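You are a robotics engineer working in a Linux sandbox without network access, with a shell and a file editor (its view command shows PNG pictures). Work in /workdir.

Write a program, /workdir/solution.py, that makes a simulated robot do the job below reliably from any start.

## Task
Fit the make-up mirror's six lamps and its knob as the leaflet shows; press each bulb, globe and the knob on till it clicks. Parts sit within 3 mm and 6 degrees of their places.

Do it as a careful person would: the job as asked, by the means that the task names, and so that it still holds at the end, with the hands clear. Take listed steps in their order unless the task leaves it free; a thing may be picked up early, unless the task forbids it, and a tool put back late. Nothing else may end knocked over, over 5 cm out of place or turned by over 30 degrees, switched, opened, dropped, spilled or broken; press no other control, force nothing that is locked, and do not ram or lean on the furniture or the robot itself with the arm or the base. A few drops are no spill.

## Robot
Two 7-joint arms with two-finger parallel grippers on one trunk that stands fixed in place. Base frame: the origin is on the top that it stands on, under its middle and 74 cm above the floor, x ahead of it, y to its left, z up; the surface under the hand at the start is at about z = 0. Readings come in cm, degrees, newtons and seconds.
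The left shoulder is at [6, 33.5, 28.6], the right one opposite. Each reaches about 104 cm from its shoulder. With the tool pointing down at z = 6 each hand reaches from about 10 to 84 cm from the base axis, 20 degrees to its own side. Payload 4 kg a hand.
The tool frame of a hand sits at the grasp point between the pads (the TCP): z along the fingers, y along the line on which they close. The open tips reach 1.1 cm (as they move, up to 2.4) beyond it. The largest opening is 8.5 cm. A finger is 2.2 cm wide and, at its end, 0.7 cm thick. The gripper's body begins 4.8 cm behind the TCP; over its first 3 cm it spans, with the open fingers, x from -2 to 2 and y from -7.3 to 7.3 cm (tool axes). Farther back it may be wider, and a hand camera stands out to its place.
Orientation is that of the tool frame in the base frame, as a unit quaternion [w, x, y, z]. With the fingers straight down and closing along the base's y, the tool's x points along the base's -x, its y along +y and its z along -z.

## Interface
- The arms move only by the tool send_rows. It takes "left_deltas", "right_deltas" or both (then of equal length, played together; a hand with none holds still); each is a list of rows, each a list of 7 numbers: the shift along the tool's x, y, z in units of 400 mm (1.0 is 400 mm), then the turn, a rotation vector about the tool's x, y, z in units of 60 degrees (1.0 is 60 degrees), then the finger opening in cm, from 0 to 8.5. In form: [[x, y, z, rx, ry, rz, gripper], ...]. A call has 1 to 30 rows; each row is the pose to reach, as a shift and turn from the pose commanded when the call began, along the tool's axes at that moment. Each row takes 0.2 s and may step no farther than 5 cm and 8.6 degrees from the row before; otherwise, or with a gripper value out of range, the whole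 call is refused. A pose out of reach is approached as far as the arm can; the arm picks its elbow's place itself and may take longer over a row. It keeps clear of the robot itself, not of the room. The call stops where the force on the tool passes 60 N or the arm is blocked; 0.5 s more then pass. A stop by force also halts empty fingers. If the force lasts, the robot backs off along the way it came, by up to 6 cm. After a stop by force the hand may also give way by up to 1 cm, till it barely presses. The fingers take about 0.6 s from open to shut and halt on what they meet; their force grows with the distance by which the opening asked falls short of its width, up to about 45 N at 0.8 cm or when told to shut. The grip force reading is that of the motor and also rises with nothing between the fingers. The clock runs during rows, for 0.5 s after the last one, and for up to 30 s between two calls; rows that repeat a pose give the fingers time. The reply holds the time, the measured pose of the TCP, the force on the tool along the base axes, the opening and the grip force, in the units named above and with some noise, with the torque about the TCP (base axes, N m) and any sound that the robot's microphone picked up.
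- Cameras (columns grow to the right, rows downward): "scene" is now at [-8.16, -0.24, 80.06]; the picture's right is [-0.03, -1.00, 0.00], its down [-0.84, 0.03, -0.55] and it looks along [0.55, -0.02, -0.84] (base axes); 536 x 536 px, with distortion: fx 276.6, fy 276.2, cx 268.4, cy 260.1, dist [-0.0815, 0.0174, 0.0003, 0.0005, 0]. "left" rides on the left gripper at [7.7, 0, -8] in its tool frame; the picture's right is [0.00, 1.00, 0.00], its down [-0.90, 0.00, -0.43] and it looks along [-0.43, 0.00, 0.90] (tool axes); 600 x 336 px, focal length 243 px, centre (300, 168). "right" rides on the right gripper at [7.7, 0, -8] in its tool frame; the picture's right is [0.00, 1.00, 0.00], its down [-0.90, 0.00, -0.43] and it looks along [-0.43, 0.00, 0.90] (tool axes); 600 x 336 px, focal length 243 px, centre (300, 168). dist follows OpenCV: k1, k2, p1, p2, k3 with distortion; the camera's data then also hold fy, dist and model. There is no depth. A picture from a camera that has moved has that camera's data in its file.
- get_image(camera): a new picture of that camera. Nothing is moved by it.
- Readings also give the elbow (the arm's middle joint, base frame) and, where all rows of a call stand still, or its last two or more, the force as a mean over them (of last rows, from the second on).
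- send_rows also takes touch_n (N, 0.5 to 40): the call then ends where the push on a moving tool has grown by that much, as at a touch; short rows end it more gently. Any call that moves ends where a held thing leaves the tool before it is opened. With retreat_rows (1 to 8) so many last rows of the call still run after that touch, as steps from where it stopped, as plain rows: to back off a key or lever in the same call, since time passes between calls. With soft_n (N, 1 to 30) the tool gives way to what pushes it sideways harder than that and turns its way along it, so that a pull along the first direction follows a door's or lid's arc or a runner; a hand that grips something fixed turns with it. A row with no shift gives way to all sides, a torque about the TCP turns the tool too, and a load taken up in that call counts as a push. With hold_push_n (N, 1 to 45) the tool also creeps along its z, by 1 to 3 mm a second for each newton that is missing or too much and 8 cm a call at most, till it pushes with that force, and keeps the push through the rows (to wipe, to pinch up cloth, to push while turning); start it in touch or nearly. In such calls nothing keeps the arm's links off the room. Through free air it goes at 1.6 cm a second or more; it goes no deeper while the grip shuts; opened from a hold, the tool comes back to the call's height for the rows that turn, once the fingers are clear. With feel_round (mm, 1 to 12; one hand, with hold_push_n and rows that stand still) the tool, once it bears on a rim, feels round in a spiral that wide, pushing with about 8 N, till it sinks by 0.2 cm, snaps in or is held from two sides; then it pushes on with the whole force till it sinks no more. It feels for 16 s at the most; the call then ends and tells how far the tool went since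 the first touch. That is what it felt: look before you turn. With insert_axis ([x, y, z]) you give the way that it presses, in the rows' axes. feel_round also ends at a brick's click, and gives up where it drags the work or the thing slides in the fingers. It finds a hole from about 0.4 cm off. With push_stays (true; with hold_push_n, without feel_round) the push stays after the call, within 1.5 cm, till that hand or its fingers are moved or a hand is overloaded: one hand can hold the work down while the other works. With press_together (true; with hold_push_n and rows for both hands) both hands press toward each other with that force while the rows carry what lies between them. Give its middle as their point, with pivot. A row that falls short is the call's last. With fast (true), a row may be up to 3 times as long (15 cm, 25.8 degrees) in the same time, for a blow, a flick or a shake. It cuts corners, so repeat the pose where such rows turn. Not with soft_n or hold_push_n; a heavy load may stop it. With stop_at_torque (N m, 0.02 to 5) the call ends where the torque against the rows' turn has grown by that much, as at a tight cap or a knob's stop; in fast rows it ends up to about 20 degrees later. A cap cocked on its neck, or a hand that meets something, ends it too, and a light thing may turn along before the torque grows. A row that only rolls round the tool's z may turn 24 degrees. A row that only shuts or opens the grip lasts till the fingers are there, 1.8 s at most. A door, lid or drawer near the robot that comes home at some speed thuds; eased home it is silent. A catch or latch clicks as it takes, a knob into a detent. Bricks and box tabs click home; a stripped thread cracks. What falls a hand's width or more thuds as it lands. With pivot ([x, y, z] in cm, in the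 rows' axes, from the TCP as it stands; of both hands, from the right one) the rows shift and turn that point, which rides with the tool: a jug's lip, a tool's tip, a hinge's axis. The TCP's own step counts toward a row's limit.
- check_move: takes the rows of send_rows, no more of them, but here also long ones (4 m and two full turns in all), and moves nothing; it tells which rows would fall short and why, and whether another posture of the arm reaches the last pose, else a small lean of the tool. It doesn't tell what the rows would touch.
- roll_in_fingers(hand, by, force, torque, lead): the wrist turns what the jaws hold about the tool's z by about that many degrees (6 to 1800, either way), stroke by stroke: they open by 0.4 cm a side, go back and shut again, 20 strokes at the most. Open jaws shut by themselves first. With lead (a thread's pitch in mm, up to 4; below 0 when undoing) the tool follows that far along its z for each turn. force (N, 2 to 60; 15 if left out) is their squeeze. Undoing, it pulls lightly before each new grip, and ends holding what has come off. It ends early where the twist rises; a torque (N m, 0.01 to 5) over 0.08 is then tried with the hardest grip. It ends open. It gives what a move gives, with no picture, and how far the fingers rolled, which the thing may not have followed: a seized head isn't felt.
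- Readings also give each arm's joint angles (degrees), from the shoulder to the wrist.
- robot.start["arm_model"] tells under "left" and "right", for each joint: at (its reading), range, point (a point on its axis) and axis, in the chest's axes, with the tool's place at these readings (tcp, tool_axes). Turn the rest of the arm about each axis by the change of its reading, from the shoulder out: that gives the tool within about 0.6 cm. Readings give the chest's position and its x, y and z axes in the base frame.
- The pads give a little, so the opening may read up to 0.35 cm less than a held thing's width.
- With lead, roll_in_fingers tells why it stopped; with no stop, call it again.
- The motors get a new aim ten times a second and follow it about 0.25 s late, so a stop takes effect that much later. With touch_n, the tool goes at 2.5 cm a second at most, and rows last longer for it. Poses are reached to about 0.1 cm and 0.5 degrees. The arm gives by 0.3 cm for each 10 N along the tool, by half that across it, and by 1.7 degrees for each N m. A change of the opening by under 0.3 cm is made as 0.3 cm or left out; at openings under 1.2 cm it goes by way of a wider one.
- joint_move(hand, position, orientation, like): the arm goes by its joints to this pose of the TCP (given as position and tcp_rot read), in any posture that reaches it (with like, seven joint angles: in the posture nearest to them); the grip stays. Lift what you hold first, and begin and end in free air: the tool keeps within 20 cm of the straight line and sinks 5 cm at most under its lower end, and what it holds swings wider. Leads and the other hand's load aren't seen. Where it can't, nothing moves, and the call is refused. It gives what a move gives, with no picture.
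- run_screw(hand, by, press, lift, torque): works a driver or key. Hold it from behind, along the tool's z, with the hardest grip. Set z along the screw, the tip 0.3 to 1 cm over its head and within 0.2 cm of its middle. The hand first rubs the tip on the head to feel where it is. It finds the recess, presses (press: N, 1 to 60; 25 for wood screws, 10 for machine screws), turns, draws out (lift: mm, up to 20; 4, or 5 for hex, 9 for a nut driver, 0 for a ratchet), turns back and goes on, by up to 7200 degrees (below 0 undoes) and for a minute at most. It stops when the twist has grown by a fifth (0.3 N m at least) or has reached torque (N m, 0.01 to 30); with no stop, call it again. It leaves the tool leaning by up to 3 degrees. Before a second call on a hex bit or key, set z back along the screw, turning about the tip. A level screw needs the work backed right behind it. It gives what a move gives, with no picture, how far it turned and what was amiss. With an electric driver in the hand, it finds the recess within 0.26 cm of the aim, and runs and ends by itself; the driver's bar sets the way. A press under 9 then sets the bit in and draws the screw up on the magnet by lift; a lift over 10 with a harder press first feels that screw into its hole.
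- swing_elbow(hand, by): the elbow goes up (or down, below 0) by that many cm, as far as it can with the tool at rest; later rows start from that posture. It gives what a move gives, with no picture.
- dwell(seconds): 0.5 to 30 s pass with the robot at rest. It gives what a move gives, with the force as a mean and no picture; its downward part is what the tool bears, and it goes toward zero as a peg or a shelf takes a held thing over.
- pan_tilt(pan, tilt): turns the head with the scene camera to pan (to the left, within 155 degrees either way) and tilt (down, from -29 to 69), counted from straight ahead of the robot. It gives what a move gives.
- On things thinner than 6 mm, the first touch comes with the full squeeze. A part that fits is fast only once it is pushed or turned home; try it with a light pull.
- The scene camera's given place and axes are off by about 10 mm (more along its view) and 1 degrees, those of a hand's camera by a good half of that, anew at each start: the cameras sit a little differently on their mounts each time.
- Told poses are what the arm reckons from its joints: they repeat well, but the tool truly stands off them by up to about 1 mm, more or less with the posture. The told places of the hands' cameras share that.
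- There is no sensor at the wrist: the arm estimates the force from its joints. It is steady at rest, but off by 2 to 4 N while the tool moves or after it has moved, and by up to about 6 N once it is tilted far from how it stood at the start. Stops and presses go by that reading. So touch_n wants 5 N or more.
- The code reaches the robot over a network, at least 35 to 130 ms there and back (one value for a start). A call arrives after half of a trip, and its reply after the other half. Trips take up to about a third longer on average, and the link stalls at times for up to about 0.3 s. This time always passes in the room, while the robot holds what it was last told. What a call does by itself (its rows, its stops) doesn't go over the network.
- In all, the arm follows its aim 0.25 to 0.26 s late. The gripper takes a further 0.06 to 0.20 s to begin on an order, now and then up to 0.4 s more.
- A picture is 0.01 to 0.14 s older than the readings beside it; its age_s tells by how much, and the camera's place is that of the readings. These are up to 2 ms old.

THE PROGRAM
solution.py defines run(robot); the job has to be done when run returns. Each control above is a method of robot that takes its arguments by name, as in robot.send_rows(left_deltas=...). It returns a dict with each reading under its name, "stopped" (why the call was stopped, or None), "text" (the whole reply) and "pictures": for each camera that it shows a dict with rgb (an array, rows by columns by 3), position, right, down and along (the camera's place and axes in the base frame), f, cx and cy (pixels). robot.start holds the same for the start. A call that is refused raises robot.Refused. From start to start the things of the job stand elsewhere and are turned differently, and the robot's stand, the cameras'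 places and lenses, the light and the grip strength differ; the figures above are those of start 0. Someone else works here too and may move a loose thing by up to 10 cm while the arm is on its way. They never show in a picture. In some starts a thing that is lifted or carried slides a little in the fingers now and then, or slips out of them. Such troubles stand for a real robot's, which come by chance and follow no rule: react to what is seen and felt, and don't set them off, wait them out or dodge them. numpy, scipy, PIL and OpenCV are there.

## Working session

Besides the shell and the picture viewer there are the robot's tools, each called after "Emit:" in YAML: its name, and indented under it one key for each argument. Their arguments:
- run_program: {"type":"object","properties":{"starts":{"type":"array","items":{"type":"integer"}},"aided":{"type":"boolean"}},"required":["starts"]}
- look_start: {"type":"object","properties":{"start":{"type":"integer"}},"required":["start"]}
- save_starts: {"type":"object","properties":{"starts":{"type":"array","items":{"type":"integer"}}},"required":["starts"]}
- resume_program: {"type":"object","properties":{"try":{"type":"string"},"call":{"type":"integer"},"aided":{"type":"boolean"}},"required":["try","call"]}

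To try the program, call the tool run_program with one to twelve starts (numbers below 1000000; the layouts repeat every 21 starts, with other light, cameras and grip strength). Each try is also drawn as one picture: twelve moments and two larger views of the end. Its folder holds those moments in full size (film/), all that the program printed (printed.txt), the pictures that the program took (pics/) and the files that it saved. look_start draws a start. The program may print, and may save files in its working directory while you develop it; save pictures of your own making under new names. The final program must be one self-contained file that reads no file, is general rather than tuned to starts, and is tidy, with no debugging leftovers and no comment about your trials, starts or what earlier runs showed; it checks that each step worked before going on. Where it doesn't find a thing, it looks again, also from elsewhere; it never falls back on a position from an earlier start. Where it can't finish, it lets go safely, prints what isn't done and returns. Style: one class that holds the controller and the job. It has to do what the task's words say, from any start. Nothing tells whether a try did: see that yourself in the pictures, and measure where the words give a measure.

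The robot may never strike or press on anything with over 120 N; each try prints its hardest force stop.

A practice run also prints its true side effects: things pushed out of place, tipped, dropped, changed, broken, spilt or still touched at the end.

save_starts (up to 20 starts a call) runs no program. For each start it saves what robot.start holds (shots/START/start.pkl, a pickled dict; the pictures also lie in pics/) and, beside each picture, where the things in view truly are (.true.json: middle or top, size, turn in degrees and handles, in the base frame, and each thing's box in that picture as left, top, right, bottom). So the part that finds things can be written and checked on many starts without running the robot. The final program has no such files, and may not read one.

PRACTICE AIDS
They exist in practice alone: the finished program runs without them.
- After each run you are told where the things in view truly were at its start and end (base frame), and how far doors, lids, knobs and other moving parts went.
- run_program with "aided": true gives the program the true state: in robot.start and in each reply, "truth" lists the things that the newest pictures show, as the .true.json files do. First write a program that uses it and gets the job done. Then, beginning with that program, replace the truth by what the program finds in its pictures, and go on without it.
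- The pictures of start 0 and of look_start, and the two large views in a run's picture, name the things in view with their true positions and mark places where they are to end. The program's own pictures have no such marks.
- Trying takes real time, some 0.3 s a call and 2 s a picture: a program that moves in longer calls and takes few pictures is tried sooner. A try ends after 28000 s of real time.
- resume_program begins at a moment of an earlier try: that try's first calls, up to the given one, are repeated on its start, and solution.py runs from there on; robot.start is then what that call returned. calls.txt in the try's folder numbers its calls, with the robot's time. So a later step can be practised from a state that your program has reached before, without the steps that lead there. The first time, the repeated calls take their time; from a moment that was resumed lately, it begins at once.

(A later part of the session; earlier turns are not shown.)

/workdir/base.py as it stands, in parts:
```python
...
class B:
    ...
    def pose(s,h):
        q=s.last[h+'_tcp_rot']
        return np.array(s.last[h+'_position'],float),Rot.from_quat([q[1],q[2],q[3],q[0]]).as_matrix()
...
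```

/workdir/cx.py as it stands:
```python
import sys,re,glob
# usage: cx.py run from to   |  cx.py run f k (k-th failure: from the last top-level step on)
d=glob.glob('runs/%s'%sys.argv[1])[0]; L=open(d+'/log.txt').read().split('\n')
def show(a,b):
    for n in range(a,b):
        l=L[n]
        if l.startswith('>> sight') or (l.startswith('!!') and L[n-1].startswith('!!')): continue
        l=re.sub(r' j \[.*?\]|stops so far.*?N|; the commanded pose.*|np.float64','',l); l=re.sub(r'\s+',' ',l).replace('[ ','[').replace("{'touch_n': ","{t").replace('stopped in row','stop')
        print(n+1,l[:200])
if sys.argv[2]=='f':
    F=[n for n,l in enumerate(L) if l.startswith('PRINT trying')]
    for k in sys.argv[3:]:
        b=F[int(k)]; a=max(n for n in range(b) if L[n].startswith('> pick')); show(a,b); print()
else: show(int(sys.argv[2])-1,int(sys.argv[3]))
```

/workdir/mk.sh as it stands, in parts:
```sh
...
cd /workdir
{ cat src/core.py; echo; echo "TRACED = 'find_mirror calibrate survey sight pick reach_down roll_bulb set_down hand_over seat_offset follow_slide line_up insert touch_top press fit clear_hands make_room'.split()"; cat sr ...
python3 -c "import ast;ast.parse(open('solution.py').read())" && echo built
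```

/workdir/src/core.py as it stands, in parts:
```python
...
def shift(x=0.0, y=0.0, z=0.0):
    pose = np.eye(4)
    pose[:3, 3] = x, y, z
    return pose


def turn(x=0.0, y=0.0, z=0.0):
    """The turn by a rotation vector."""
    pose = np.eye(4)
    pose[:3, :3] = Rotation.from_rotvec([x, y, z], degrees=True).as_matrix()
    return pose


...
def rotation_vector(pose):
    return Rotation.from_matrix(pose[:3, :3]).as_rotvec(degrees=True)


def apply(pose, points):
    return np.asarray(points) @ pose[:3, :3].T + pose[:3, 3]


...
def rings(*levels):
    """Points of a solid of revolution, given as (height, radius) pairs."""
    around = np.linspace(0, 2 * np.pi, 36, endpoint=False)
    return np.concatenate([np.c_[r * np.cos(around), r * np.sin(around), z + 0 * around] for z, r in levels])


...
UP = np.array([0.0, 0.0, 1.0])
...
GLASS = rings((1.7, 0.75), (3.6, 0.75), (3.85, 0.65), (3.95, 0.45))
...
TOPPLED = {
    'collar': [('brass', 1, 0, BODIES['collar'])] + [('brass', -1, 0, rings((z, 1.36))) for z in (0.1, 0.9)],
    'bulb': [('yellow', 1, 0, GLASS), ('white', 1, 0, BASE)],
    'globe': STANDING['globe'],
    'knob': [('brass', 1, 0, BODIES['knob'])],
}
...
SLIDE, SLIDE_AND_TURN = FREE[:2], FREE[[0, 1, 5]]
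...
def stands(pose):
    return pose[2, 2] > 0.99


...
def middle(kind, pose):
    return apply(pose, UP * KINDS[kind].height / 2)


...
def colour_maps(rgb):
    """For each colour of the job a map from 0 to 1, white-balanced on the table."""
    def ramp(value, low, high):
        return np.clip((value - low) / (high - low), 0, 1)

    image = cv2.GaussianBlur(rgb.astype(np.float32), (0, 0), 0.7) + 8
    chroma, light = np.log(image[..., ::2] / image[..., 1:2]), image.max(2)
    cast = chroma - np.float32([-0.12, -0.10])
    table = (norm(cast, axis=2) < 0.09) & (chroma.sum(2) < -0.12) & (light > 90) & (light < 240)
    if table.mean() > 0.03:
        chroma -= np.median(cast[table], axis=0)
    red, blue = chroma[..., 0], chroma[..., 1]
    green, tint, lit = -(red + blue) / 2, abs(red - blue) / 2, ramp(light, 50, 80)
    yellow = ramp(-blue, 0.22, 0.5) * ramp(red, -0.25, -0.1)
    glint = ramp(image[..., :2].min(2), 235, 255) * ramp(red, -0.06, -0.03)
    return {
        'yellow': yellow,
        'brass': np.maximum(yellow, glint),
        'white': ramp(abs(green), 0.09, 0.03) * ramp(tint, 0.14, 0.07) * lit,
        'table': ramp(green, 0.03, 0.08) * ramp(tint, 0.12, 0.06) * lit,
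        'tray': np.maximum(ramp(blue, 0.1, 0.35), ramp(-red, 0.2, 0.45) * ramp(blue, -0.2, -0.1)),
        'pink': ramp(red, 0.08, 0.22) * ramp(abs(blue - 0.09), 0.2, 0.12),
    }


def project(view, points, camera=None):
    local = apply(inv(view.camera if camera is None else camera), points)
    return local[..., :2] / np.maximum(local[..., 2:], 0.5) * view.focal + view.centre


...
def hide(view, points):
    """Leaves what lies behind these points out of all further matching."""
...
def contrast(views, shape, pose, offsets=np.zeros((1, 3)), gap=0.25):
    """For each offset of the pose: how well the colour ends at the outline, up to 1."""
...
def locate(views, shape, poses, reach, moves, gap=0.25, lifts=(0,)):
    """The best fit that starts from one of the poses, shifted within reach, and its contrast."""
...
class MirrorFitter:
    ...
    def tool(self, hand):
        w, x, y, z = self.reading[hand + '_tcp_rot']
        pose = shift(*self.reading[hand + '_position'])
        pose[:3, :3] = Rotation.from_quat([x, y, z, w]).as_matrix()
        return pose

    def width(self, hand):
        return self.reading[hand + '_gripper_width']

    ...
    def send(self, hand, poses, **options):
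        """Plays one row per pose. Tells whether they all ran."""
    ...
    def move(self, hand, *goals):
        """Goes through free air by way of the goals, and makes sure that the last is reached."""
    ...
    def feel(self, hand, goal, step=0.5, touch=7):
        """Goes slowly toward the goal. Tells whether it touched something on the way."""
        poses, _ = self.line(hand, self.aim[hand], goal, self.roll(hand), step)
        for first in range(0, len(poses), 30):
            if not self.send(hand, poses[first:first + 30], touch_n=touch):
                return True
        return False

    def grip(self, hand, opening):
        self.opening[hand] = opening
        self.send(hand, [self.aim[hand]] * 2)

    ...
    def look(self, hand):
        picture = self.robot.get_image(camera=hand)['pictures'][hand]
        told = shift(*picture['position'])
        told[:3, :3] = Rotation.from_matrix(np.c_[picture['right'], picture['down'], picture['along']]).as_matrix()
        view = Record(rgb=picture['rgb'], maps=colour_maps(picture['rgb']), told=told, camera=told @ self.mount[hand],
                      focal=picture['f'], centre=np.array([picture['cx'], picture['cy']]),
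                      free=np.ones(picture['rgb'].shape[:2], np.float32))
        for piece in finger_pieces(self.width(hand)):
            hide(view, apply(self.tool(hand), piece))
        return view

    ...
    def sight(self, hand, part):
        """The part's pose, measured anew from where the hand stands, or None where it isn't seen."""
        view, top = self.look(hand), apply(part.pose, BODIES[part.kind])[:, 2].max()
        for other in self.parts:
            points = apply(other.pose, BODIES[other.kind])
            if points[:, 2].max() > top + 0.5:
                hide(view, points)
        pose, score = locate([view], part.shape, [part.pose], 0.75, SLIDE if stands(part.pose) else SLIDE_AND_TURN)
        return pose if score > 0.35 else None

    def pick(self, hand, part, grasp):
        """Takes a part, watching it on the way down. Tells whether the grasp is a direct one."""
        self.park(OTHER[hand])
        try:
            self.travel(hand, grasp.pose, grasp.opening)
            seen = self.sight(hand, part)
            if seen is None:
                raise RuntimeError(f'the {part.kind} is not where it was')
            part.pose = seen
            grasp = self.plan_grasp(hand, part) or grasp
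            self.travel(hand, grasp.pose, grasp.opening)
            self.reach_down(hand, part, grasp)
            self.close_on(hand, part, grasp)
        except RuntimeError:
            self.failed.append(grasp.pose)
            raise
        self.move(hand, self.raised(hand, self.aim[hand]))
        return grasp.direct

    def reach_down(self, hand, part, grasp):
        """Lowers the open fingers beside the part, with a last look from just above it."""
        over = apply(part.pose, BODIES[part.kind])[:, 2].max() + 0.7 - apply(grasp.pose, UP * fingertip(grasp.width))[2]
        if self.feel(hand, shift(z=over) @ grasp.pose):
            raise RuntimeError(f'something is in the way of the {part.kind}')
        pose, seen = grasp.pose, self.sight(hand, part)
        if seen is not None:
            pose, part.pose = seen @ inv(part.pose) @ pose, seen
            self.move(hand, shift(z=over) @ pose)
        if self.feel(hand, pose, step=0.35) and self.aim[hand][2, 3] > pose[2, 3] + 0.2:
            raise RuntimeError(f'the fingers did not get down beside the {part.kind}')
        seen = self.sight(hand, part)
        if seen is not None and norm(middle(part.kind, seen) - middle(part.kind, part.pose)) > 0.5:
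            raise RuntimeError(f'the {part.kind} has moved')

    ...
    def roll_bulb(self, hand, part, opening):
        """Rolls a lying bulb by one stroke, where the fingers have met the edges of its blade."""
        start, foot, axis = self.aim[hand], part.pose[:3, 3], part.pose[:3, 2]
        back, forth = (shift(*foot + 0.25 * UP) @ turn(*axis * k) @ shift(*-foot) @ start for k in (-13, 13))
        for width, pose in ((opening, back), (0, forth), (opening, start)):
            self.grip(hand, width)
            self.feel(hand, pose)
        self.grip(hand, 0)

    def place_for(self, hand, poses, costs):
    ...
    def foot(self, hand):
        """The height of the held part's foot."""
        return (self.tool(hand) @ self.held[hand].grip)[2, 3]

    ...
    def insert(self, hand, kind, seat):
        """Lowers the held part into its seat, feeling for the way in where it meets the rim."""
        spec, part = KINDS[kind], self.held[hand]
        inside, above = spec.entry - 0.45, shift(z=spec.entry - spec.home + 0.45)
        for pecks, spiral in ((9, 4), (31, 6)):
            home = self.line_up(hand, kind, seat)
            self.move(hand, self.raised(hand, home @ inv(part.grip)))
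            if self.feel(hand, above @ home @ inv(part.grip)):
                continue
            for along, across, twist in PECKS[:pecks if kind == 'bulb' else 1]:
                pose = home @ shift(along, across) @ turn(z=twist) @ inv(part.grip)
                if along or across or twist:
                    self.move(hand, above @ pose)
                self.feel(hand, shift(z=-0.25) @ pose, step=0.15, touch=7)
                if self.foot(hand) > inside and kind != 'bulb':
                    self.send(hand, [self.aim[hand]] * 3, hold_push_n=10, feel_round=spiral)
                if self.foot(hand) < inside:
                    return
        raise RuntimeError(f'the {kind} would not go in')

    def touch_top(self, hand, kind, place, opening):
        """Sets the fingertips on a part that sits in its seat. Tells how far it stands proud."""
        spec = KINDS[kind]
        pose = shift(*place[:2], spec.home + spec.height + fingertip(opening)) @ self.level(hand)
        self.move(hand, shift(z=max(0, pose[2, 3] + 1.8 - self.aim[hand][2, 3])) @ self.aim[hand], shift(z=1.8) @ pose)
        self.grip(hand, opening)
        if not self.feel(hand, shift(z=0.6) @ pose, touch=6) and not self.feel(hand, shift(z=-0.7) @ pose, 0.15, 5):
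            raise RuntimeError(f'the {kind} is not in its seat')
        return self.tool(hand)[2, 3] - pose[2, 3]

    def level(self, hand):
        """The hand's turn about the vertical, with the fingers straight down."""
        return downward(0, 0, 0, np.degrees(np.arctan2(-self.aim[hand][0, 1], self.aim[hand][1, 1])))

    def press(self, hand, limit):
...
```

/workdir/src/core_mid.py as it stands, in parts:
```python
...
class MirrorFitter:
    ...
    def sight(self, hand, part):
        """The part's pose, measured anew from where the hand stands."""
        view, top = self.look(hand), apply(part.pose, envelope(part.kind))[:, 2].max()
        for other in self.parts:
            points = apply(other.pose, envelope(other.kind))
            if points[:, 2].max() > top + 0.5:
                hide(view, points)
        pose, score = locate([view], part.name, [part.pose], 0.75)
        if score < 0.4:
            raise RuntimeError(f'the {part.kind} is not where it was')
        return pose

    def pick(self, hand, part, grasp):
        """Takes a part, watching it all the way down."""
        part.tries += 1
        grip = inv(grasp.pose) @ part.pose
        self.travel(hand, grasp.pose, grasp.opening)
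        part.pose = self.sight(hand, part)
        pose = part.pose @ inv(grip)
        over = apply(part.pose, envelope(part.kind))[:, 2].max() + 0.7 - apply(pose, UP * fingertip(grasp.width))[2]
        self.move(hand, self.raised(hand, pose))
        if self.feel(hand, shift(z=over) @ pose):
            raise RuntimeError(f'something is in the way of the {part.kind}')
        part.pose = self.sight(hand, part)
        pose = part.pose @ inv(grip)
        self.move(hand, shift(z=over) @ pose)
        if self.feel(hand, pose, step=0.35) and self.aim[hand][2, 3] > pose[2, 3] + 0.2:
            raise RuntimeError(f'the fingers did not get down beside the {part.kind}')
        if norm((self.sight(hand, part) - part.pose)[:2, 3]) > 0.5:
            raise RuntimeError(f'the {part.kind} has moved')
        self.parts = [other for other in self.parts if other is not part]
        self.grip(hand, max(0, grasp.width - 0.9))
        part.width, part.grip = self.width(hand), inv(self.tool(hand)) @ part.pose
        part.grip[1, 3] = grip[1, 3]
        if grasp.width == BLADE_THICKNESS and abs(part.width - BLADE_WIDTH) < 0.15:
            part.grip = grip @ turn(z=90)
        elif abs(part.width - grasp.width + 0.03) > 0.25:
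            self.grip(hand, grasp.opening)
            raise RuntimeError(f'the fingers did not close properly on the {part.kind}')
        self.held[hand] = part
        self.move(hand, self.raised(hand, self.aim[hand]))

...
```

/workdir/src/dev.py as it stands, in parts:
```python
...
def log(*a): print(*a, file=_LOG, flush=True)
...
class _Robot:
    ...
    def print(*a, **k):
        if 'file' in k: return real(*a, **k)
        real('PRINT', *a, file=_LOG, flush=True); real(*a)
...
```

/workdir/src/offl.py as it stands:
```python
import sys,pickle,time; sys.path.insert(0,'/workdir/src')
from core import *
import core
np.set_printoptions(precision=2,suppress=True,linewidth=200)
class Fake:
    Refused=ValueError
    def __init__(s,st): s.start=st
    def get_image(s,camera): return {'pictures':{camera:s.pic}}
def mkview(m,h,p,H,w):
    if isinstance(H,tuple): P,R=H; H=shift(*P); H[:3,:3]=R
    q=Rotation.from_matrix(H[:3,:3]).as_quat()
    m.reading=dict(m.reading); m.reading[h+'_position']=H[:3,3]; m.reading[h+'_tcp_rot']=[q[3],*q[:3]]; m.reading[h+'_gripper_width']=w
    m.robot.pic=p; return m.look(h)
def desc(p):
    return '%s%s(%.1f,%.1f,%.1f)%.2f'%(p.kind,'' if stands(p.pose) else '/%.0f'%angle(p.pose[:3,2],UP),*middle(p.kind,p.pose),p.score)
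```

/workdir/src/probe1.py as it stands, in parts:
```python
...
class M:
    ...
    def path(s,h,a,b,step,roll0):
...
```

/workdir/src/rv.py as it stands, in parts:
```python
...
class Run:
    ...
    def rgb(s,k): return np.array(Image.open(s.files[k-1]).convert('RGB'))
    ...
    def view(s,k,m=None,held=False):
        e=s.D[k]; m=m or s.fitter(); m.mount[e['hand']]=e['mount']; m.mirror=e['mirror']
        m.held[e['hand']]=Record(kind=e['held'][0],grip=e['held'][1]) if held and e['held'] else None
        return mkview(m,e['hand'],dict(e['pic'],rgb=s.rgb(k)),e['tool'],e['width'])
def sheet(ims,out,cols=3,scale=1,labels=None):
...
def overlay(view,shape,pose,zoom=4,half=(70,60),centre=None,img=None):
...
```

```bash
cd /workdir && python3 cx.py 018_start2 f 0 | cut -c1-150; python3 cx.py 018_start20 f 0 1 | cut -c1-150 | grep -v "pic \|>>> sight"
```

```text
425 > pick left bulb/90(55.2,20.4,1.3)0.87 grasp([55.37 18. 3.11] open 1.8 tilt 0 cost 2.9)
426  #247 357.1 r [44.12 -48.02 23.97] n14 err [0.12 -0.02 -0.03] [0. -0.2 0.2] F [2 0 0] w 0.0 
427  #248 360.8 l [55.33 18.04 12. ] n11 err [-0.04 0.04 0. ] [-0.2 0.2 -0. ] F [0 -1 0] w 1.87 
429  #249 pic 56 left
430  = moved [-0.07 0.08] turned 1.5 TRUE-est [-0.05 -0.03 -0. ] tilt 91 yaw 10.0
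431  #250 363.1 l [55.23 18.02 11.99] n3 err [-0.06 -0.06 -0.01] [-0.1 0.2 -0. ] F [0 -1 0] w 1.87 
432 >> reach_down left bulb/90(55.1,20.5,1.3)0.87 grasp([55.29 18.08 3.11] open 1.8 tilt 0 cost 0.8)
433  #251 366.4 l [55.26 17.99 5.13] n14 err [-0.03 -0.09 -0.06] [-0.1 0.2 -0. ] F [0 -1 3] w 1.87 {t7} 
434 >>> sight left bulb/90(55.1,20.5,1.3)0.87
435  #252 pic 57 left
436  = NOT SEEN
437  #253 368.3 l [55.25 18.03 3.1 ] n6 err [-0.04 -0.05 -0.01] [-0.1 0.2 -0. ] F [0 -1 1] w 1.87 {t7} 
438 >>> sight left bulb/90(55.1,20.5,1.3)0.87
439  #254 pic 58 left
440  = NOT SEEN
441  #255 369.6 l [55.25 18.04 3.1 ] n2 err [-0.04 -0.04 -0.01] [-0. 0.2 -0. ] F [0 -1 1] w 0.0 
442  #256 370.7 l [55.25 18.04 3.09] n2 err [-0.04 -0.04 -0.02] [-0. 0.2 -0. ] F [0 -1 1] w 1.87 
443 !! pick RuntimeError('the fingers did not close properly on the bulb')

622 > pick left bulb/90(39.2,32.2,1.3)0.82 grasp([37.98 30.06 3.11] open 1.8 tilt 0 cost 2.2)
623  #376 594.2 l [38.03 30.1 12.02] n7 err [0.05 0.04 0.02] [-0.1 0.1 0.1] F [-1 0 0] w 1.83 
626  = moved [0.03 -0.06] turned 0.1 TRUE-est [-1.25 -19.42 5. ] tilt 0 yaw 90.0
627  #378 595.6 l [38.04 30.08 12.05] n3 err [0.03 0.08 0.05] [0.1 0.1 0.2] F [-1 0 0] w 1.83 
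628 >> reach_down left bulb/90(39.3,32.1,1.3)0.82 grasp([38.01 30. 3.11] open 1.8 tilt 0 cost 2.1)
629  #379 599.1 l [37.98 30.02 5.19] n14 err [-0.03 0.02 -0. ] [0.1 0.1 0.2] F [-1 0 0] w 1.83 {t7} 
632  = NOT SEEN
633  #381 600.9 l [38.11 29.93 4.1 ] n6 err [0.1 -0.07 0.99] [-0.1 -0.1 0.2] F [-1 -1 -2] w 1.83 {t7} stop 6 (left hand): TOUCH
634 !! reach_down RuntimeError('the fingers did not get down beside the bulb')

701 > pick left bulb/90(47.3,32.0,1.3)0.84 grasp([47.35 29.54 3.11] open 1.8 tilt 0 cost 0.0)
702  #425 668.0 l [47.33 29.46 12.07] n7 err [-0.02 -0.08 0.07] [-0. 0. -0.2] F [-1 0 -1] w 1.79 
705  = moved [0.03 0.01] turned 1.1 TRUE-est [8.62 -19.3 5. ] tilt 0 yaw 89.0
706  #427 670.2 l [47.31 29.46 11.94] n3 err [-0.06 -0.09 -0.06] [0. 0.2 0.1] F [-1 -1 -1] w 1.79 
707 >> reach_down left bulb/90(47.4,32.0,1.3)0.84 grasp([47.37 29.55 3.11] open 1.8 tilt 0 cost 0.1)
708  #428 673.6 l [47.34 29.49 5.12] n14 err [-0.03 -0.06 -0.07] [0. 0.2 0.1] F [-2 -2 0] w 1.79 {t7} 
711  = moved [-0.05 0. ] turned 0.9 TRUE-est [8.64 -19.3 5. ] tilt 0 yaw 89.0
712  #430 674.4 l [47.34 29.5 5.15] n1 err [0.03 -0.05 -0.04] [0.1 0.1 0. ] F [-1 -2 1] w 1.79 
713  #431 676.2 l [47.29 29.55 3.06] n6 err [-0.02 -0. -0.05] [0.1 0.1 0. ] F [0 0 0] w 1.79 {t7} 
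716  = moved [0.01 0.06] turned 0.2 TRUE-est [8.63 -19.36 5. ] tilt 0 yaw 89.0
717  #433 677.5 l [47.28 29.51 3.1 ] n2 err [-0.03 -0.04 -0.01] [0.1 0.1 0. ] F [-1 0 0] w 1.36 
718 >> roll_bulb left bulb/90(47.4,32.0,1.3)0.84 1.85
719  #434 678.6 l [47.28 29.51 3.09] n2 err [-0.03 -0.04 -0.02] [0.1 0.1 0. ] F [0 0 0] w 1.87 
720  #435 679.7 l [46.93 29.47 3.3 ] n2 err [0.03 -0.09 -0.01] [-0.1 -0.2 0.1] F [-1 1 -1] w 1.87 {t7} 
721  #436 680.9 l [46.93 29.48 3.32] n2 err [0.03 -0.08 0.01] [-0.1 -0.2 0.1] F [-1 1 -1] w 1.36 
722  #437 682.3 l [47.68 29.51 3.32] n4 err [-0.03 -0.04 0.01] [-0. -0.1 0.1] F [-2 -1 0] w 1.36 {t7} 
723  #438 684.0 l [47.66 29.56 3.3 ] n2 err [-0.05 0.01 -0.01] [-0.2 -0.1 0.1] F [-1 0 0] w 1.91 
724  #439 684.9 l [47.29 29.49 3.12] n2 err [-0.02 -0.06 0.01] [-0.2 0. 0. ] F [0 0 0] w 1.91 {t7} 
725  #440 686.1 l [47.28 29.5 3.13] n2 err [-0.03 -0.05 0.02] [-0.2 0. 0. ] F [0 0 0] w 1.33 
726 >> roll_bulb left bulb/90(47.4,32.0,1.3)0.84 1.85
727  #441 687.2 l [47.29 29.51 3.12] n2 err [-0.02 -0.04 0.01] [-0.2 0. 0. ] F [0 0 0] w 1.79 
728  #442 688.3 l [46.88 29.53 3.3 ] n2 err [-0.02 -0.03 -0.01] [-0.1 -0.3 0.2] F [-1 0 0] w 1.79 {t7} 
729  #443 689.6 l [46.87 29.53 3.29] n2 err [-0.03 -0.03 -0.02] [-0.1 -0.3 0.2] F [-1 0 1] w 0.47 
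730  #444 691.0 l [47.65 29.53 3.34] n4 err [-0.06 -0.02 0.03] [-0.1 -0. 0.1] F [-2 -1 1] w 0.47 {t7} 
731  #445 692.4 l [47.64 29.52 3.32] n2 err [-0.07 -0.03 0.01] [-0. -0.1 0.1] F [-2 -1 1] w 1.87 
732  #446 693.4 l [47.35 29.53 3.13] n2 err [0.04 -0.02 0.02] [-0.2 -0.2 0.2] F [-1 0 0] w 1.87 {t7} 
733  #447 694.7 l [47.33 29.52 3.12] n2 err [0.02 -0.03 0.01] [-0.2 -0.2 0.2] F [-2 0 1] w 0.0 
734  #448 695.9 l [47.26 29.53 3.11] n2 err [-0.05 -0.02 -0. ] [-0.2 -0.2 0.2] F [-1 0 1] w 1.87 
735 !! pick RuntimeError('the fingers did not close properly on the bulb')
```

```bash
cd /workdir && cat > /tmp/u2.py <<'E'
import sys; sys.path.insert(0,'/workdir/src')
from rv import *
ims=[];lab=[]
for run,ks in (('018_start22',(61,62,99,100,101)),('018_start2',(56,57,58)),('018_start20',(81,82))):
    r=Run(run)
    if run.endswith('20'): ks=[k for k,e in r.D.items() if e['n'] in (377,380,426,432)]
    for k in ks:
        ims.append(r.rgb(k)[70:336,130:470]); lab.append(run[9:]+' %d'%k)
sheet(ims,'/workdir/v/s.png',4,1.2,lab)
E
python3 /tmp/u2.py; for s in 13 19 20 22; do grep -A9 ">> roll_bulb" runs/018_start$s/log.txt | grep -o " w [0-9.]*\|roll_bulb\|!! pick" | tr '\n' ' '; echo; done
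```

```text
roll_bulb  w 1.85  w 1.85  w 1.36  w 1.36  w 1.89  w 1.89  w 1.36 roll_bulb  w 1.85  w 1.85  w 1.32  w 1.32  w 1.89  w 1.89  w 1.32 roll_bulb  w 1.81  w 1.81  w 0.48  w 0.48  w 1.89  w 1.89  w 0.44  w 0.44 roll_bulb  w 1.85  w 1.85  w 1.32  w 1.32  w 1.89  w 1.89  w 0.48  w 0.48 
roll_bulb  w 1.84  w 1.84  w 1.32  w 1.32  w 1.88  w 1.88  w 1.36 roll_bulb  w 1.84  w 1.84  w 0.48  w 0.48  w 1.88  w 1.88  w 0.48  w 0.48 
roll_bulb  w 1.87  w 1.87  w 1.36  w 1.36  w 1.91  w 1.91  w 1.33 roll_bulb  w 1.79  w 1.79  w 0.47  w 0.47  w 1.87  w 1.87  w 0.0  w 1.87 !! pick roll_bulb  w 1.87  w 1.87  w 1.36  w 1.33  w 1.87  w 1.87  w 1.4 roll_bulb  w 1.87  w 1.87  w 1.4  w 1.4  w 1.91  w 1.91  w 0.47  w 0.47 
roll_bulb  w 1.84  w 1.84  w 1.37  w 1.33  w 1.87  w 1.87  w 1.4 roll_bulb  w 1.84  w 1.84  w 1.37  w 1.37  w 1.87  w 1.87  w 1.33 roll_bulb  w 1.8  w 1.8  w 0.47  w 0.47  w 1.87  w 1.87  w 0.43  w 0.43 
```

View /workdir/v/s.png

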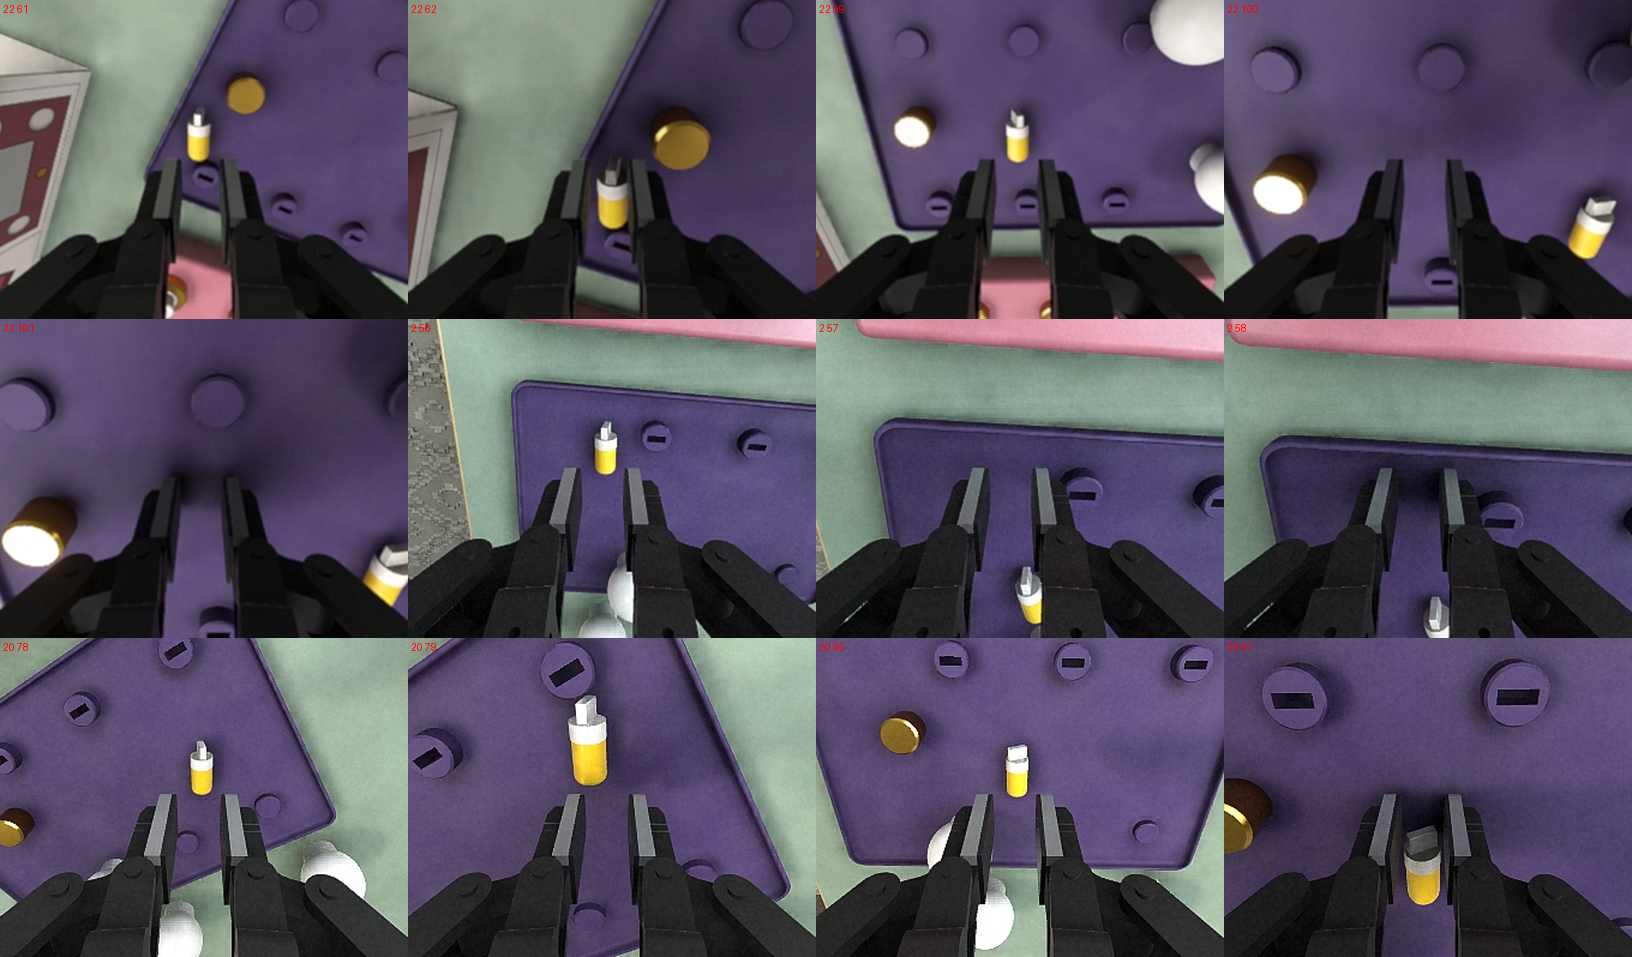

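```bash
cd /workdir && python3 - <<'E'
import glob,re,collections
c=collections.Counter()
for d in sorted(glob.glob('runs/018_start*')):
    L=open(d+'/log.txt').read().split('\n'); k=0
    for n,l in enumerate(L):
        if l.startswith('> pick') or l.startswith('>> pick'): k=0
        if '> sight' in l:
            k+=1; kind=l.split()[3].split('(')[0]
            ns='NOT SEEN' in L[n+2]
            c[kind,k,ns]+=1
            if ns and k==2: print(d,n,l)
for k in sorted(c): print(k,c[k])
E
cat /tmp/t7.py; cat src/offl.py
```

```text
runs/018_start2 433 >>> sight left bulb/90(55.1,20.5,1.3)0.87
runs/018_start20 629 >>> sight left bulb/90(39.3,32.1,1.3)0.82
runs/018_start22 693 >>> sight left bulb/90(43.3,26.1,1.3)0.58
('bulb', 1, False) 38
('bulb', 2, False) 38
('bulb', 3, False) 38
('bulb/90', 1, False) 59
('bulb/90', 2, False) 56
('bulb/90', 2, True) 3
('bulb/90', 3, False) 55
('bulb/90', 3, True) 2
('collar', 1, False) 73
('collar', 1, True) 1
('collar', 2, False) 73
('collar', 3, False) 73
('globe', 1, False) 72
('globe', 1, True) 1
('globe', 2, False) 72
('globe', 3, False) 72
('knob', 1, False) 12
('knob', 2, False) 12
('knob', 3, False) 12
# offline survey against the truth
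import sys; sys.path.insert(0,'/workdir/src')
from rv import *
def truths(r,ks):
    T={}
    for k in ks:
        for t in r.D[k]['truth'] or []:
            if any(x in t['name'] for x in KINDS): T[(t['name'],tuple(t['centre']))]=t
    return list(T.values())
def compare(m,T,side=None):
    used=set(); out=[]
    for p in m.parts:
        c=middle(p.kind,p.pose)
        if side and side*(c[1]-m.mirror[1,3])<0: continue
        L=[i for i,t in enumerate(T) if p.kind in t['name'] and norm(t['centre']-c)<1.5]
        if not L:
            if p.score<.75 or len(m.parts)!=19: out.append('FALSE '+desc(p))
            continue
        i=min(L,key=lambda i:norm(T[i]['centre']-c)); used.add(i); t=T[i]; tilt=angle(p.pose[:3,2],UP); tt=t.get('tilt',0)
        if p.kind=='collar': tt=min(tt,180-tt); tilt=min(tilt,180-tilt)
        if norm(t['centre']-c)>.45 or abs(tilt-tt)>6 or p.score<.65: out.append('OFF %s %s t%d'%(desc(p),t['centre']-c,tt))
    out+=['MISSED %s %s t%s'%(t['name'],t['centre'],t.get('tilt')) for i,t in enumerate(T) if i not in used and (not side or side*(t['centre'][1]-m.mirror[1,3])>0)]
    return out
if __name__=='__main__':
  for name in sys.argv[1:]:
    r=Run(name); m=r.fitter(); m.park=lambda h:None; allk=[]
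    for hand in ('right','left'):
        ks=[k for k,e in r.D.items() if e['hand']==hand and e['stack']==['survey']][:4]; allk+=ks
        it=iter(ks); m.look_from=lambda h,*a:r.view(next(it),m); m.mirror=r.D[ks[0]]['mirror']
        t=time.time(); m.survey(hand); t=time.time()-t
    print(name,len(m.parts),'%.0fs'%t,'min',{k:round(min([p.score for p in m.loose(k)]+[9]),2) for k in KINDS},*compare(m,truths(r,allk)),flush=True)
    pickle.dump((m.mirror,m.trays,m.leaflet,m.parts),open('/tmp/sv_%s.pkl'%name,'wb'))
import sys,pickle,time; sys.path.insert(0,'/workdir/src')
from core import *
import core
np.set_printoptions(precision=2,suppress=True,linewidth=200)
class Fake:
    Refused=ValueError
    def __init__(s,st): s.start=st
    def get_image(s,camera): return {'pictures':{camera:s.pic}}
def mkview(m,h,p,H,w):
    if isinstance(H,tuple): P,R=H; H=shift(*P); H[:3,:3]=R
    q=Rotation.from_matrix(H[:3,:3]).as_quat()
    m.reading=dict(m.reading); m.reading[h+'_position']=H[:3,3]; m.reading[h+'_tcp_rot']=[q[3],*q[:3]]; m.reading[h+'_gripper_width']=w
    m.robot.pic=p; return m.look(h)
def desc(p):
    return '%s%s(%.1f,%.1f,%.1f)%.2f'%(p.kind,'' if stands(p.pose) else '/%.0f'%angle(p.pose[:3,2],UP),*middle(p.kind,p.pose),p.score)
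```

```bash
cd /workdir && cat > /tmp/u3.py <<'E'
import sys,re; sys.path.insert(0,'/workdir/src')
from rv import *
CYL=rings((0.9,0.8),(1.7,0.8))
V={'now':TOPPLED['bulb'],
   'ring.45':[('yellow',1,0,GLASS),('white',1,0,np.r_[CYL,rings((0,.45))])],
   'ring.55':[('yellow',1,0,GLASS),('white',1,0,np.r_[CYL,rings((0,.55))])],
   'two.5':[('yellow',1,0,GLASS),('white',1,0,CYL),('white',1,0,rings((0,.5),(1,.5)))],
   'two.6':[('yellow',1,0,GLASS),('white',1,0,CYL),('white',1,0,rings((0,.6),(1,.6)))],
   'long':[('yellow',1,0,GLASS),('white',1,0,rings((0.1,.6),(0.9,.8),(1.7,.8)))]}
res={k:[] for k in V}
for d in sorted(glob.glob('runs/018_start*')):
    r=Run(d); L=open(d+'/log.txt').read().split('\n'); g=None; k=0
    for n,l in enumerate(L):
        if l.startswith('> pick'):
            k=0; m=re.match(r'> pick \w+ bulb/90\((.*?)\).* grasp\(\[(.*?)\] open 1.8',l); g=None
            if m: c=np.array(m.group(1).split(','),float); g=np.array(m.group(2).split(),float); hd=np.degrees(np.arctan2(*(c-g)[1::-1]))
        if g is not None and '> sight' in l and 'TRUE' in L[n+2]:
            k+=1; pic=int(L[n+1].split()[2]); T=[t for t in r.D[pic]['truth'] if 'bulb' in t['name'] and norm(t['centre']-c)<1]
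            if not T: continue
            tc=np.array(T[0]['centre']); p=shift(*tc)@turn(z=hd)@turn(y=90)@shift(z=-1.95)
            vs=[r.view(pic)]
            sv=[r.view(j) for j,e in r.D.items() if j<pic and e['hand']==r.D[pic]['hand'] and 'survey' in e['stack']][-4:] if k==1 else None
            for name,sh in V.items():
                for tag,views in ((k,vs),(0,sv)):
                    if views:
                        q,s=locate(views,sh,[shift(.1,-.1)@p],.75,SLIDE_AND_TURN); e=inv(p)[:3,:3]@(apply(q,UP*0)-apply(p,UP*0)); e2=inv(p)[:3,:3]@(middle('bulb',q)-tc)
                        res[name].append((tag,s,e2[2],e2[1],norm(rotation_vector(q@inv(p)))))
for name,R in res.items():
    R=np.array(R)
    for k in range(4):
        A=R[R[:,0]==k]; print(name,k,len(A),'score',np.percentile(A[:,1],[0,5,25,50]).round(2),'along %.2f+-%.2f max %.2f'%(A[:,2].mean(),A[:,2].std(),abs(A[:,2]).max()),'across %.2f+-%.2f max %.2f'%(A[:,3].mean(),A[:,3].std(),abs(A[:,3]).max()),'turn',np.percentile(A[:,4],[50,90,100]).round(1))
E
python3 /tmp/u3.py
```

```text
now 0 25 score [0.52 0.56 0.78 0.8 ] along 0.02+-0.11 max 0.29 across 0.05+-0.10 max 0.26 turn [0.5 8.1 8.8]
now 1 25 score [0.58 0.64 0.71 0.77] along -0.01+-0.08 max 0.23 across -0.02+-0.07 max 0.13 turn [1.8 5.5 8.3]
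now 2 24 score [0.54 0.62 0.64 0.68] along 0.01+-0.06 max 0.13 across 0.00+-0.07 max 0.17 turn [2.5 4.8 7.5]
now 3 23 score [0.5  0.56 0.57 0.59] along -0.00+-0.06 max 0.15 across 0.01+-0.07 max 0.17 turn [2.  6.5 6.9]
ring.45 0 25 score [0.53 0.56 0.76 0.8 ] along 0.03+-0.12 max 0.30 across 0.05+-0.10 max 0.25 turn [0.9 8.2 9.6]
ring.45 1 25 score [0.56 0.59 0.69 0.76] along -0.01+-0.07 max 0.19 across -0.02+-0.07 max 0.11 turn [1.9 5.5 6.3]
ring.45 2 24 score [0.55 0.59 0.63 0.68] along -0.00+-0.05 max 0.14 across 0.02+-0.08 max 0.18 turn [2.6 6.2 7.6]
ring.45 3 23 score [0.52 0.57 0.58 0.6 ] along -0.01+-0.05 max 0.15 across 0.01+-0.07 max 0.15 turn [2.1 6.4 6.8]
ring.55 0 25 score [0.53 0.56 0.72 0.78] along 0.04+-0.12 max 0.30 across 0.05+-0.10 max 0.26 turn [ 1.   7.6 10.3]
ring.55 1 25 score [0.53 0.54 0.65 0.71] along -0.01+-0.08 max 0.19 across -0.02+-0.07 max 0.12 turn [1.6 5.  6.7]
ring.55 2 24 score [0.56 0.59 0.62 0.65] along 0.00+-0.05 max 0.13 across 0.01+-0.08 max 0.17 turn [1.8 4.9 7.1]
ring.55 3 23 score [0.53 0.55 0.6  0.61] along 0.00+-0.06 max 0.15 across 0.01+-0.07 max 0.18 turn [1.7 6.7 7.1]
two.5 0 25 score [0.5  0.54 0.76 0.78] along 0.01+-0.11 max 0.26 across 0.04+-0.10 max 0.26 turn [0.8 8.1 9.6]
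two.5 1 25 score [0.56 0.62 0.69 0.77] along 0.00+-0.07 max 0.23 across -0.02+-0.07 max 0.12 turn [1.5 5.6 7.1]
two.5 2 24 score [0.48 0.51 0.58 0.63] along -0.00+-0.05 max 0.10 across 0.01+-0.07 max 0.13 turn [2.3 5.7 7.1]
two.5 3 23 score [0.47 0.49 0.53 0.56] along -0.00+-0.05 max 0.15 across 0.01+-0.07 max 0.16 turn [2.1 6.5 6.8]
two.6 0 25 score [0.5  0.55 0.72 0.76] along 0.02+-0.11 max 0.27 across 0.05+-0.10 max 0.26 turn [ 0.9  7.3 10.6]
two.6 1 25 score [0.53 0.55 0.65 0.72] along 0.00+-0.08 max 0.22 across -0.02+-0.07 max 0.12 turn [1.3 4.4 6.7]
two.6 2 24 score [0.5  0.55 0.59 0.64] along 0.01+-0.06 max 0.13 across 0.01+-0.07 max 0.17 turn [2.5 5.6 6.5]
two.6 3 23 score [0.5  0.54 0.57 0.59] along 0.00+-0.06 max 0.15 across 0.01+-0.07 max 0.19 turn [1.5 6.5 6.8]
long 0 25 score [0.53 0.55 0.71 0.78] along 0.02+-0.11 max 0.28 across 0.05+-0.10 max 0.26 turn [ 0.9  7.2 10.3]
long 1 25 score [0.54 0.54 0.63 0.71] along -0.01+-0.07 max 0.17 across -0.02+-0.07 max 0.12 turn [1.9 5.5 6.9]
long 2 24 score [0.56 0.59 0.61 0.65] along -0.00+-0.05 max 0.11 across 0.01+-0.08 max 0.17 turn [2.2 4.8 7.3]
long 3 23 score [0.53 0.57 0.59 0.61] along -0.00+-0.06 max 0.15 across 0.00+-0.06 max 0.11 turn [1.6 6.6 7. ]
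```

```bash
cd /workdir && cat > /tmp/u4.py <<'E'
import sys,re; sys.path.insert(0,'/workdir/src')
from rv import *
ims=[]
for run,ks,c,hd in (('018_start14',(107,108,109,110),(47.7,44,.8),123),):
    r=Run(run); vs=[r.view(k) for k in ks]
    p=shift(*c)@turn(z=hd)@turn(y=90)@shift(z=-1.95); q,s=locate(vs,TOPPLED['bulb'],[p],.75,SLIDE_AND_TURN); print(s)
    for v in vs:
        print(contrast([v],TOPPLED['bulb'],q), project(v,np.array(c)))
        ims.append(overlay(v,TOPPLED['bulb'],q,6,(35,30)))
    ims+=[cv2.resize((v.rgb*(0.6+0.4*v.free[...,None])).astype(np.uint8),(420,236)) for v in vs]
sheet(ims,'/workdir/v/s.png',4)
E
python3 /tmp/u4.py
```

```text
0.5206104113552104
[0.87] [262.57 157.89]
[0.26] [265.32 229.21]
[0.82] [267.17 287.99]
[-0.08] [245.22 321.56]
```

View /workdir/v/s.png

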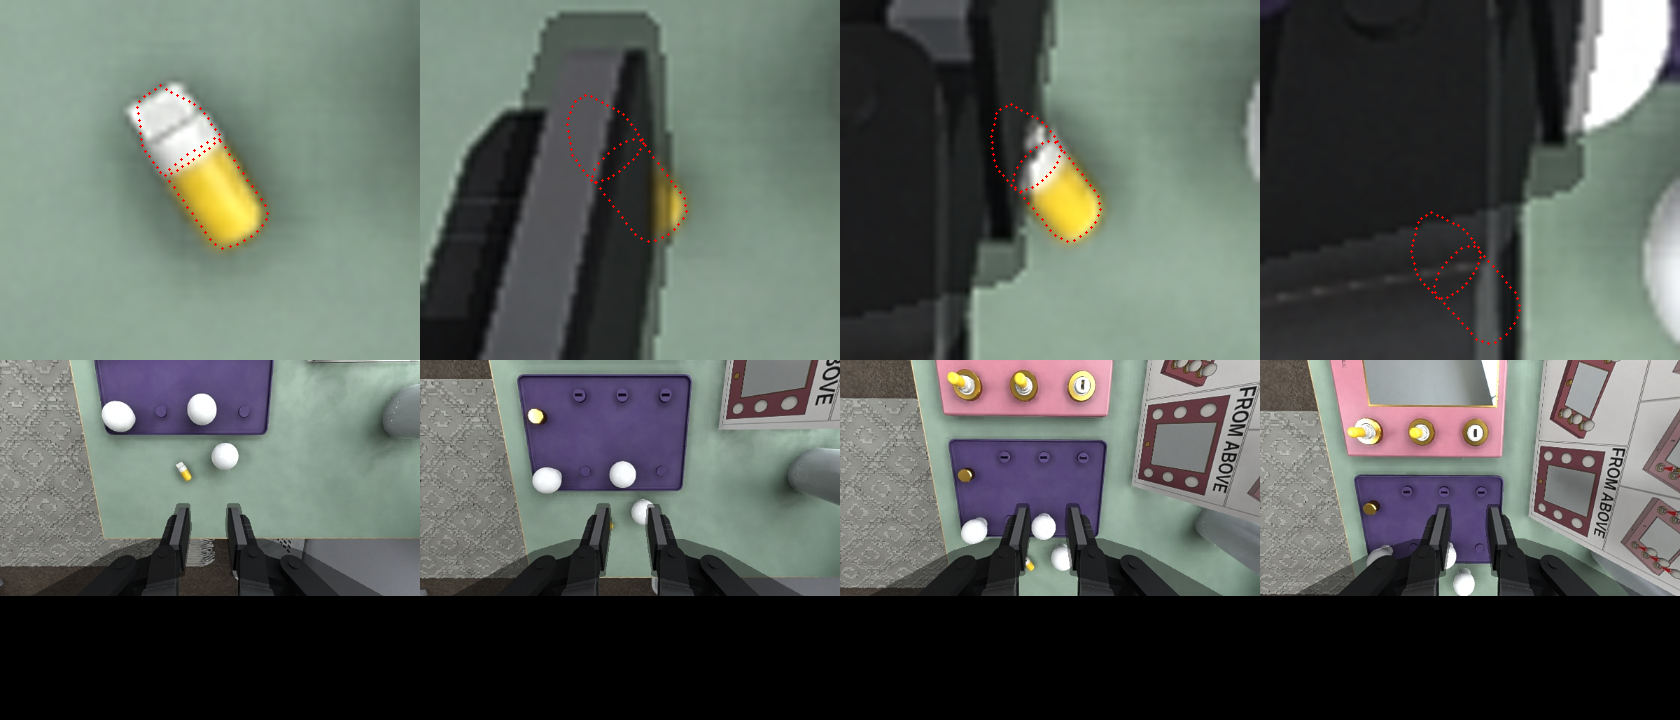

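```bash
cd /workdir && python3 - <<'E'
s=open('src/core.py').read()
def rep(a,b):
    global s
    assert s.count(a)==1,(s.count(a),a)
    s=s.replace(a,b)
rep("""    cast = chroma - np.float32([-0.12, -0.10])
""","""    glint = ramp(image[..., :2].min(2), 235, 255) * ramp(chroma[..., 0], -0.06, -0.03)
    cast = chroma - np.float32([-0.12, -0.10])
""")
rep("""    glint = ramp(image[..., :2].min(2), 235, 255) * ramp(red, -0.06, -0.03)
""","")
rep("""            hide(view, apply(self.tool(hand), piece))
""","""            hide(view, apply(self.tool(hand), np.r_[piece, piece - 2 * UP]))
""")
rep('''        """The part's pose, measured anew from where the hand stands, or None where it isn't seen."""
''','''        """The part's pose, measured anew from where the hand stands."""
''')
rep("""        return pose if score > 0.35 else None

    def pick""","""        if score < 0.3:
            raise RuntimeError(f'the {part.kind} is not where it was')
        return pose

    def pick""")
rep("""            seen = self.sight(hand, part)
            if seen is None:
                raise RuntimeError(f'the {part.kind} is not where it was')
            part.pose = seen
""","""            part.pose = self.sight(hand, part)
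""")
rep("""        pose, seen = grasp.pose, self.sight(hand, part)
        if seen is not None:
            pose, part.pose = seen @ inv(part.pose) @ pose, seen
            self.move(hand, shift(z=over) @ pose)
""","""        seen = self.sight(hand, part)
        pose, part.pose = seen @ inv(part.pose) @ grasp.pose, seen
        self.move(hand, shift(z=over) @ pose)
""")
open('/tmp/core_a.py','w').write(s)
E
sed -n '/def sight/,/def close_on/p' /tmp/core_a.py
```

```text
    def sight(self, hand, part):
        """The part's pose, measured anew from where the hand stands."""
        view, top = self.look(hand), apply(part.pose, BODIES[part.kind])[:, 2].max()
        for other in self.parts:
            points = apply(other.pose, BODIES[other.kind])
            if points[:, 2].max() > top + 0.5:
                hide(view, points)
        pose, score = locate([view], part.shape, [part.pose], 0.75, SLIDE if stands(part.pose) else SLIDE_AND_TURN)
        if score < 0.3:
            raise RuntimeError(f'the {part.kind} is not where it was')
        return pose

    def pick(self, hand, part, grasp):
        """Takes a part, watching it on the way down. Tells whether the grasp is a direct one."""
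        self.park(OTHER[hand])
        try:
            self.travel(hand, grasp.pose, grasp.opening)
            part.pose = self.sight(hand, part)
            grasp = self.plan_grasp(hand, part) or grasp
            self.travel(hand, grasp.pose, grasp.opening)
            self.reach_down(hand, part, grasp)
            self.close_on(hand, part, grasp)
        except RuntimeError:
            self.failed.append(grasp.pose)
            raise
        self.move(hand, self.raised(hand, self.aim[hand]))
        return grasp.direct

    def reach_down(self, hand, part, grasp):
        """Lowers the open fingers beside the part, with a last look from just above it."""
        over = apply(part.pose, BODIES[part.kind])[:, 2].max() + 0.7 - apply(grasp.pose, UP * fingertip(grasp.width))[2]
        if self.feel(hand, shift(z=over) @ grasp.pose):
            raise RuntimeError(f'something is in the way of the {part.kind}')
        seen = self.sight(hand, part)
        pose, part.pose = seen @ inv(part.pose) @ grasp.pose, seen
        self.move(hand, shift(z=over) @ pose)
        if self.feel(hand, pose, step=0.35) and self.aim[hand][2, 3] > pose[2, 3] + 0.2:
            raise RuntimeError(f'the fingers did not get down beside the {part.kind}')
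        seen = self.sight(hand, part)
        if seen is not None and norm(middle(part.kind, seen) - middle(part.kind, part.pose)) > 0.5:
            raise RuntimeError(f'the {part.kind} has moved')

    def close_on(self, hand, part, grasp):
```

```bash
cd /workdir && python3 - <<'E'
s=open('src/core.py').read()
def rep(a,b):
    global s
    assert s.count(a)==1,(s.count(a),a)
    s=s.replace(a,b)
rep("""    cast = chroma - np.float32([-0.12, -0.10])
""","""    glint = ramp(image[..., :2].min(2), 235, 255) * ramp(chroma[..., 0], -0.06, -0.03)
    cast = chroma - np.float32([-0.12, -0.10])
""")
rep("""    glint = ramp(image[..., :2].min(2), 235, 255) * ramp(red, -0.06, -0.03)
""","")
rep("""            hide(view, apply(self.tool(hand), piece))
""","""            hide(view, apply(self.tool(hand), np.r_[piece, piece - 2 * UP]))
""")
rep("""        pose, seen = grasp.pose, self.sight(hand, part)
        if seen is not None:
            pose, part.pose = seen @ inv(part.pose) @ pose, seen
            self.move(hand, shift(z=over) @ pose)
""","""        seen = self.sight(hand, part)
        if seen is None:
            raise RuntimeError(f'the {part.kind} is no longer under the hand')
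        pose, part.pose = seen @ inv(part.pose) @ grasp.pose, seen
        self.move(hand, shift(z=over) @ pose)
""")
rep("""        for width, pose in ((opening, back), (0, forth), (opening, start)):
            self.grip(hand, width)
            self.feel(hand, pose)
        self.grip(hand, 0)
""","""        self.grip(hand, opening)
        self.feel(hand, back)
        self.grip(hand, 0)
        if self.width(hand) > 0.8:
            self.feel(hand, forth, touch=12)
            self.grip(hand, opening)
        self.feel(hand, start, touch=12)
        self.grip(hand, 0)
""")
rep("""                self.feel(hand, shift(z=-0.25) @ pose, step=0.15, touch=7)
                if self.foot(hand) > inside and kind != 'bulb':
                    self.send(hand, [self.aim[hand]] * 3, hold_push_n=10, feel_round=spiral)
""","""                self.feel(hand, shift(z=-0.25) @ pose, step=0.15)
                if inside < self.foot(hand) < (spec.entry - 0.1 if kind == 'bulb' else np.inf):
                    self.feel(hand, shift(z=-0.25) @ pose, step=0.15, touch=12)
                if self.foot(hand) > inside and kind != 'bulb':
                    self.send(hand, [self.aim[hand]] * 3, hold_push_n=10, feel_round=spiral,
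                              insert_axis=(-pose[2, :3]).tolist())
""")
open('src/core.py','w').write(s)
E
cat > /tmp/u5.py <<'E'
import sys,re; sys.path.insert(0,'/workdir/src')
from rv import *
r=Run('018_start14'); ims=[]
for k in (110,42,113,142,51,71):
    v=r.view(k); im=(v.rgb.astype(float)*0.7+70); im[...,0]*=0.5+0.5*v.free; ims.append(im.astype(np.uint8))
sheet(ims,'/workdir/v/s.png',3)
E
python3 /tmp/u5.py; (python3 /tmp/t7.py 018_start{2,13,14,15,16,17} > /tmp/o1 &) ; python3 /tmp/t7.py 018_start{18,19,20,22,24,31} > /tmp/o2; sleep 15; cat /tmp/o1 /tmp/o2 | sed 's/np.float64//g'
```

```text
018_start2 19 3s min {'collar': (0.82), 'bulb': (0.83), 'globe': (0.86), 'knob': (0.82)}
018_start13 19 4s min {'collar': (0.83), 'bulb': (0.76), 'globe': (0.84), 'knob': (0.84)}
018_start14 19 5s min {'collar': (0.79), 'bulb': (0.78), 'globe': (0.91), 'knob': (0.73)} FALSE knob(59.0,22.9,1.4)0.73
018_start15 19 4s min {'collar': (0.82), 'bulb': (0.8), 'globe': (0.9), 'knob': (0.72)} FALSE knob(58.4,37.6,1.4)0.72
018_start16 19 4s min {'collar': (0.69), 'bulb': (0.88), 'globe': (0.88), 'knob': (0.75)}
018_start17 19 6s min {'collar': (0.87), 'bulb': (0.68), 'globe': (0.88), 'knob': (0.79)} FALSE bulb/90(30.8,35.5,0.8)0.68
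018_start18 19 6s min {'collar': (0.77), 'bulb': (0.71), 'globe': (0.86), 'knob': (0.6)} FALSE bulb/90(60.8,31.4,1.3)0.75 FALSE knob(59.2,21.8,1.4)0.60
018_start19 19 6s min {'collar': (0.81), 'bulb': (0.68), 'globe': (0.85), 'knob': (0.76)}
018_start20 19 5s min {'collar': (0.81), 'bulb': (0.78), 'globe': (0.89), 'knob': (0.83)}
018_start22 19 6s min {'collar': (0.73), 'bulb': (0.7), 'globe': (0.84), 'knob': (0.56)} FALSE bulb/90(23.9,32.8,0.8)0.74 FALSE knob(36.0,26.9,1.4)0.56
018_start24 19 5s min {'collar': (0.89), 'bulb': (0.73), 'globe': (0.91), 'knob': (0.79)}
018_start31 19 4s min {'collar': (0.88), 'bulb': (0.81), 'globe': (0.91), 'knob': (0.84)}
```

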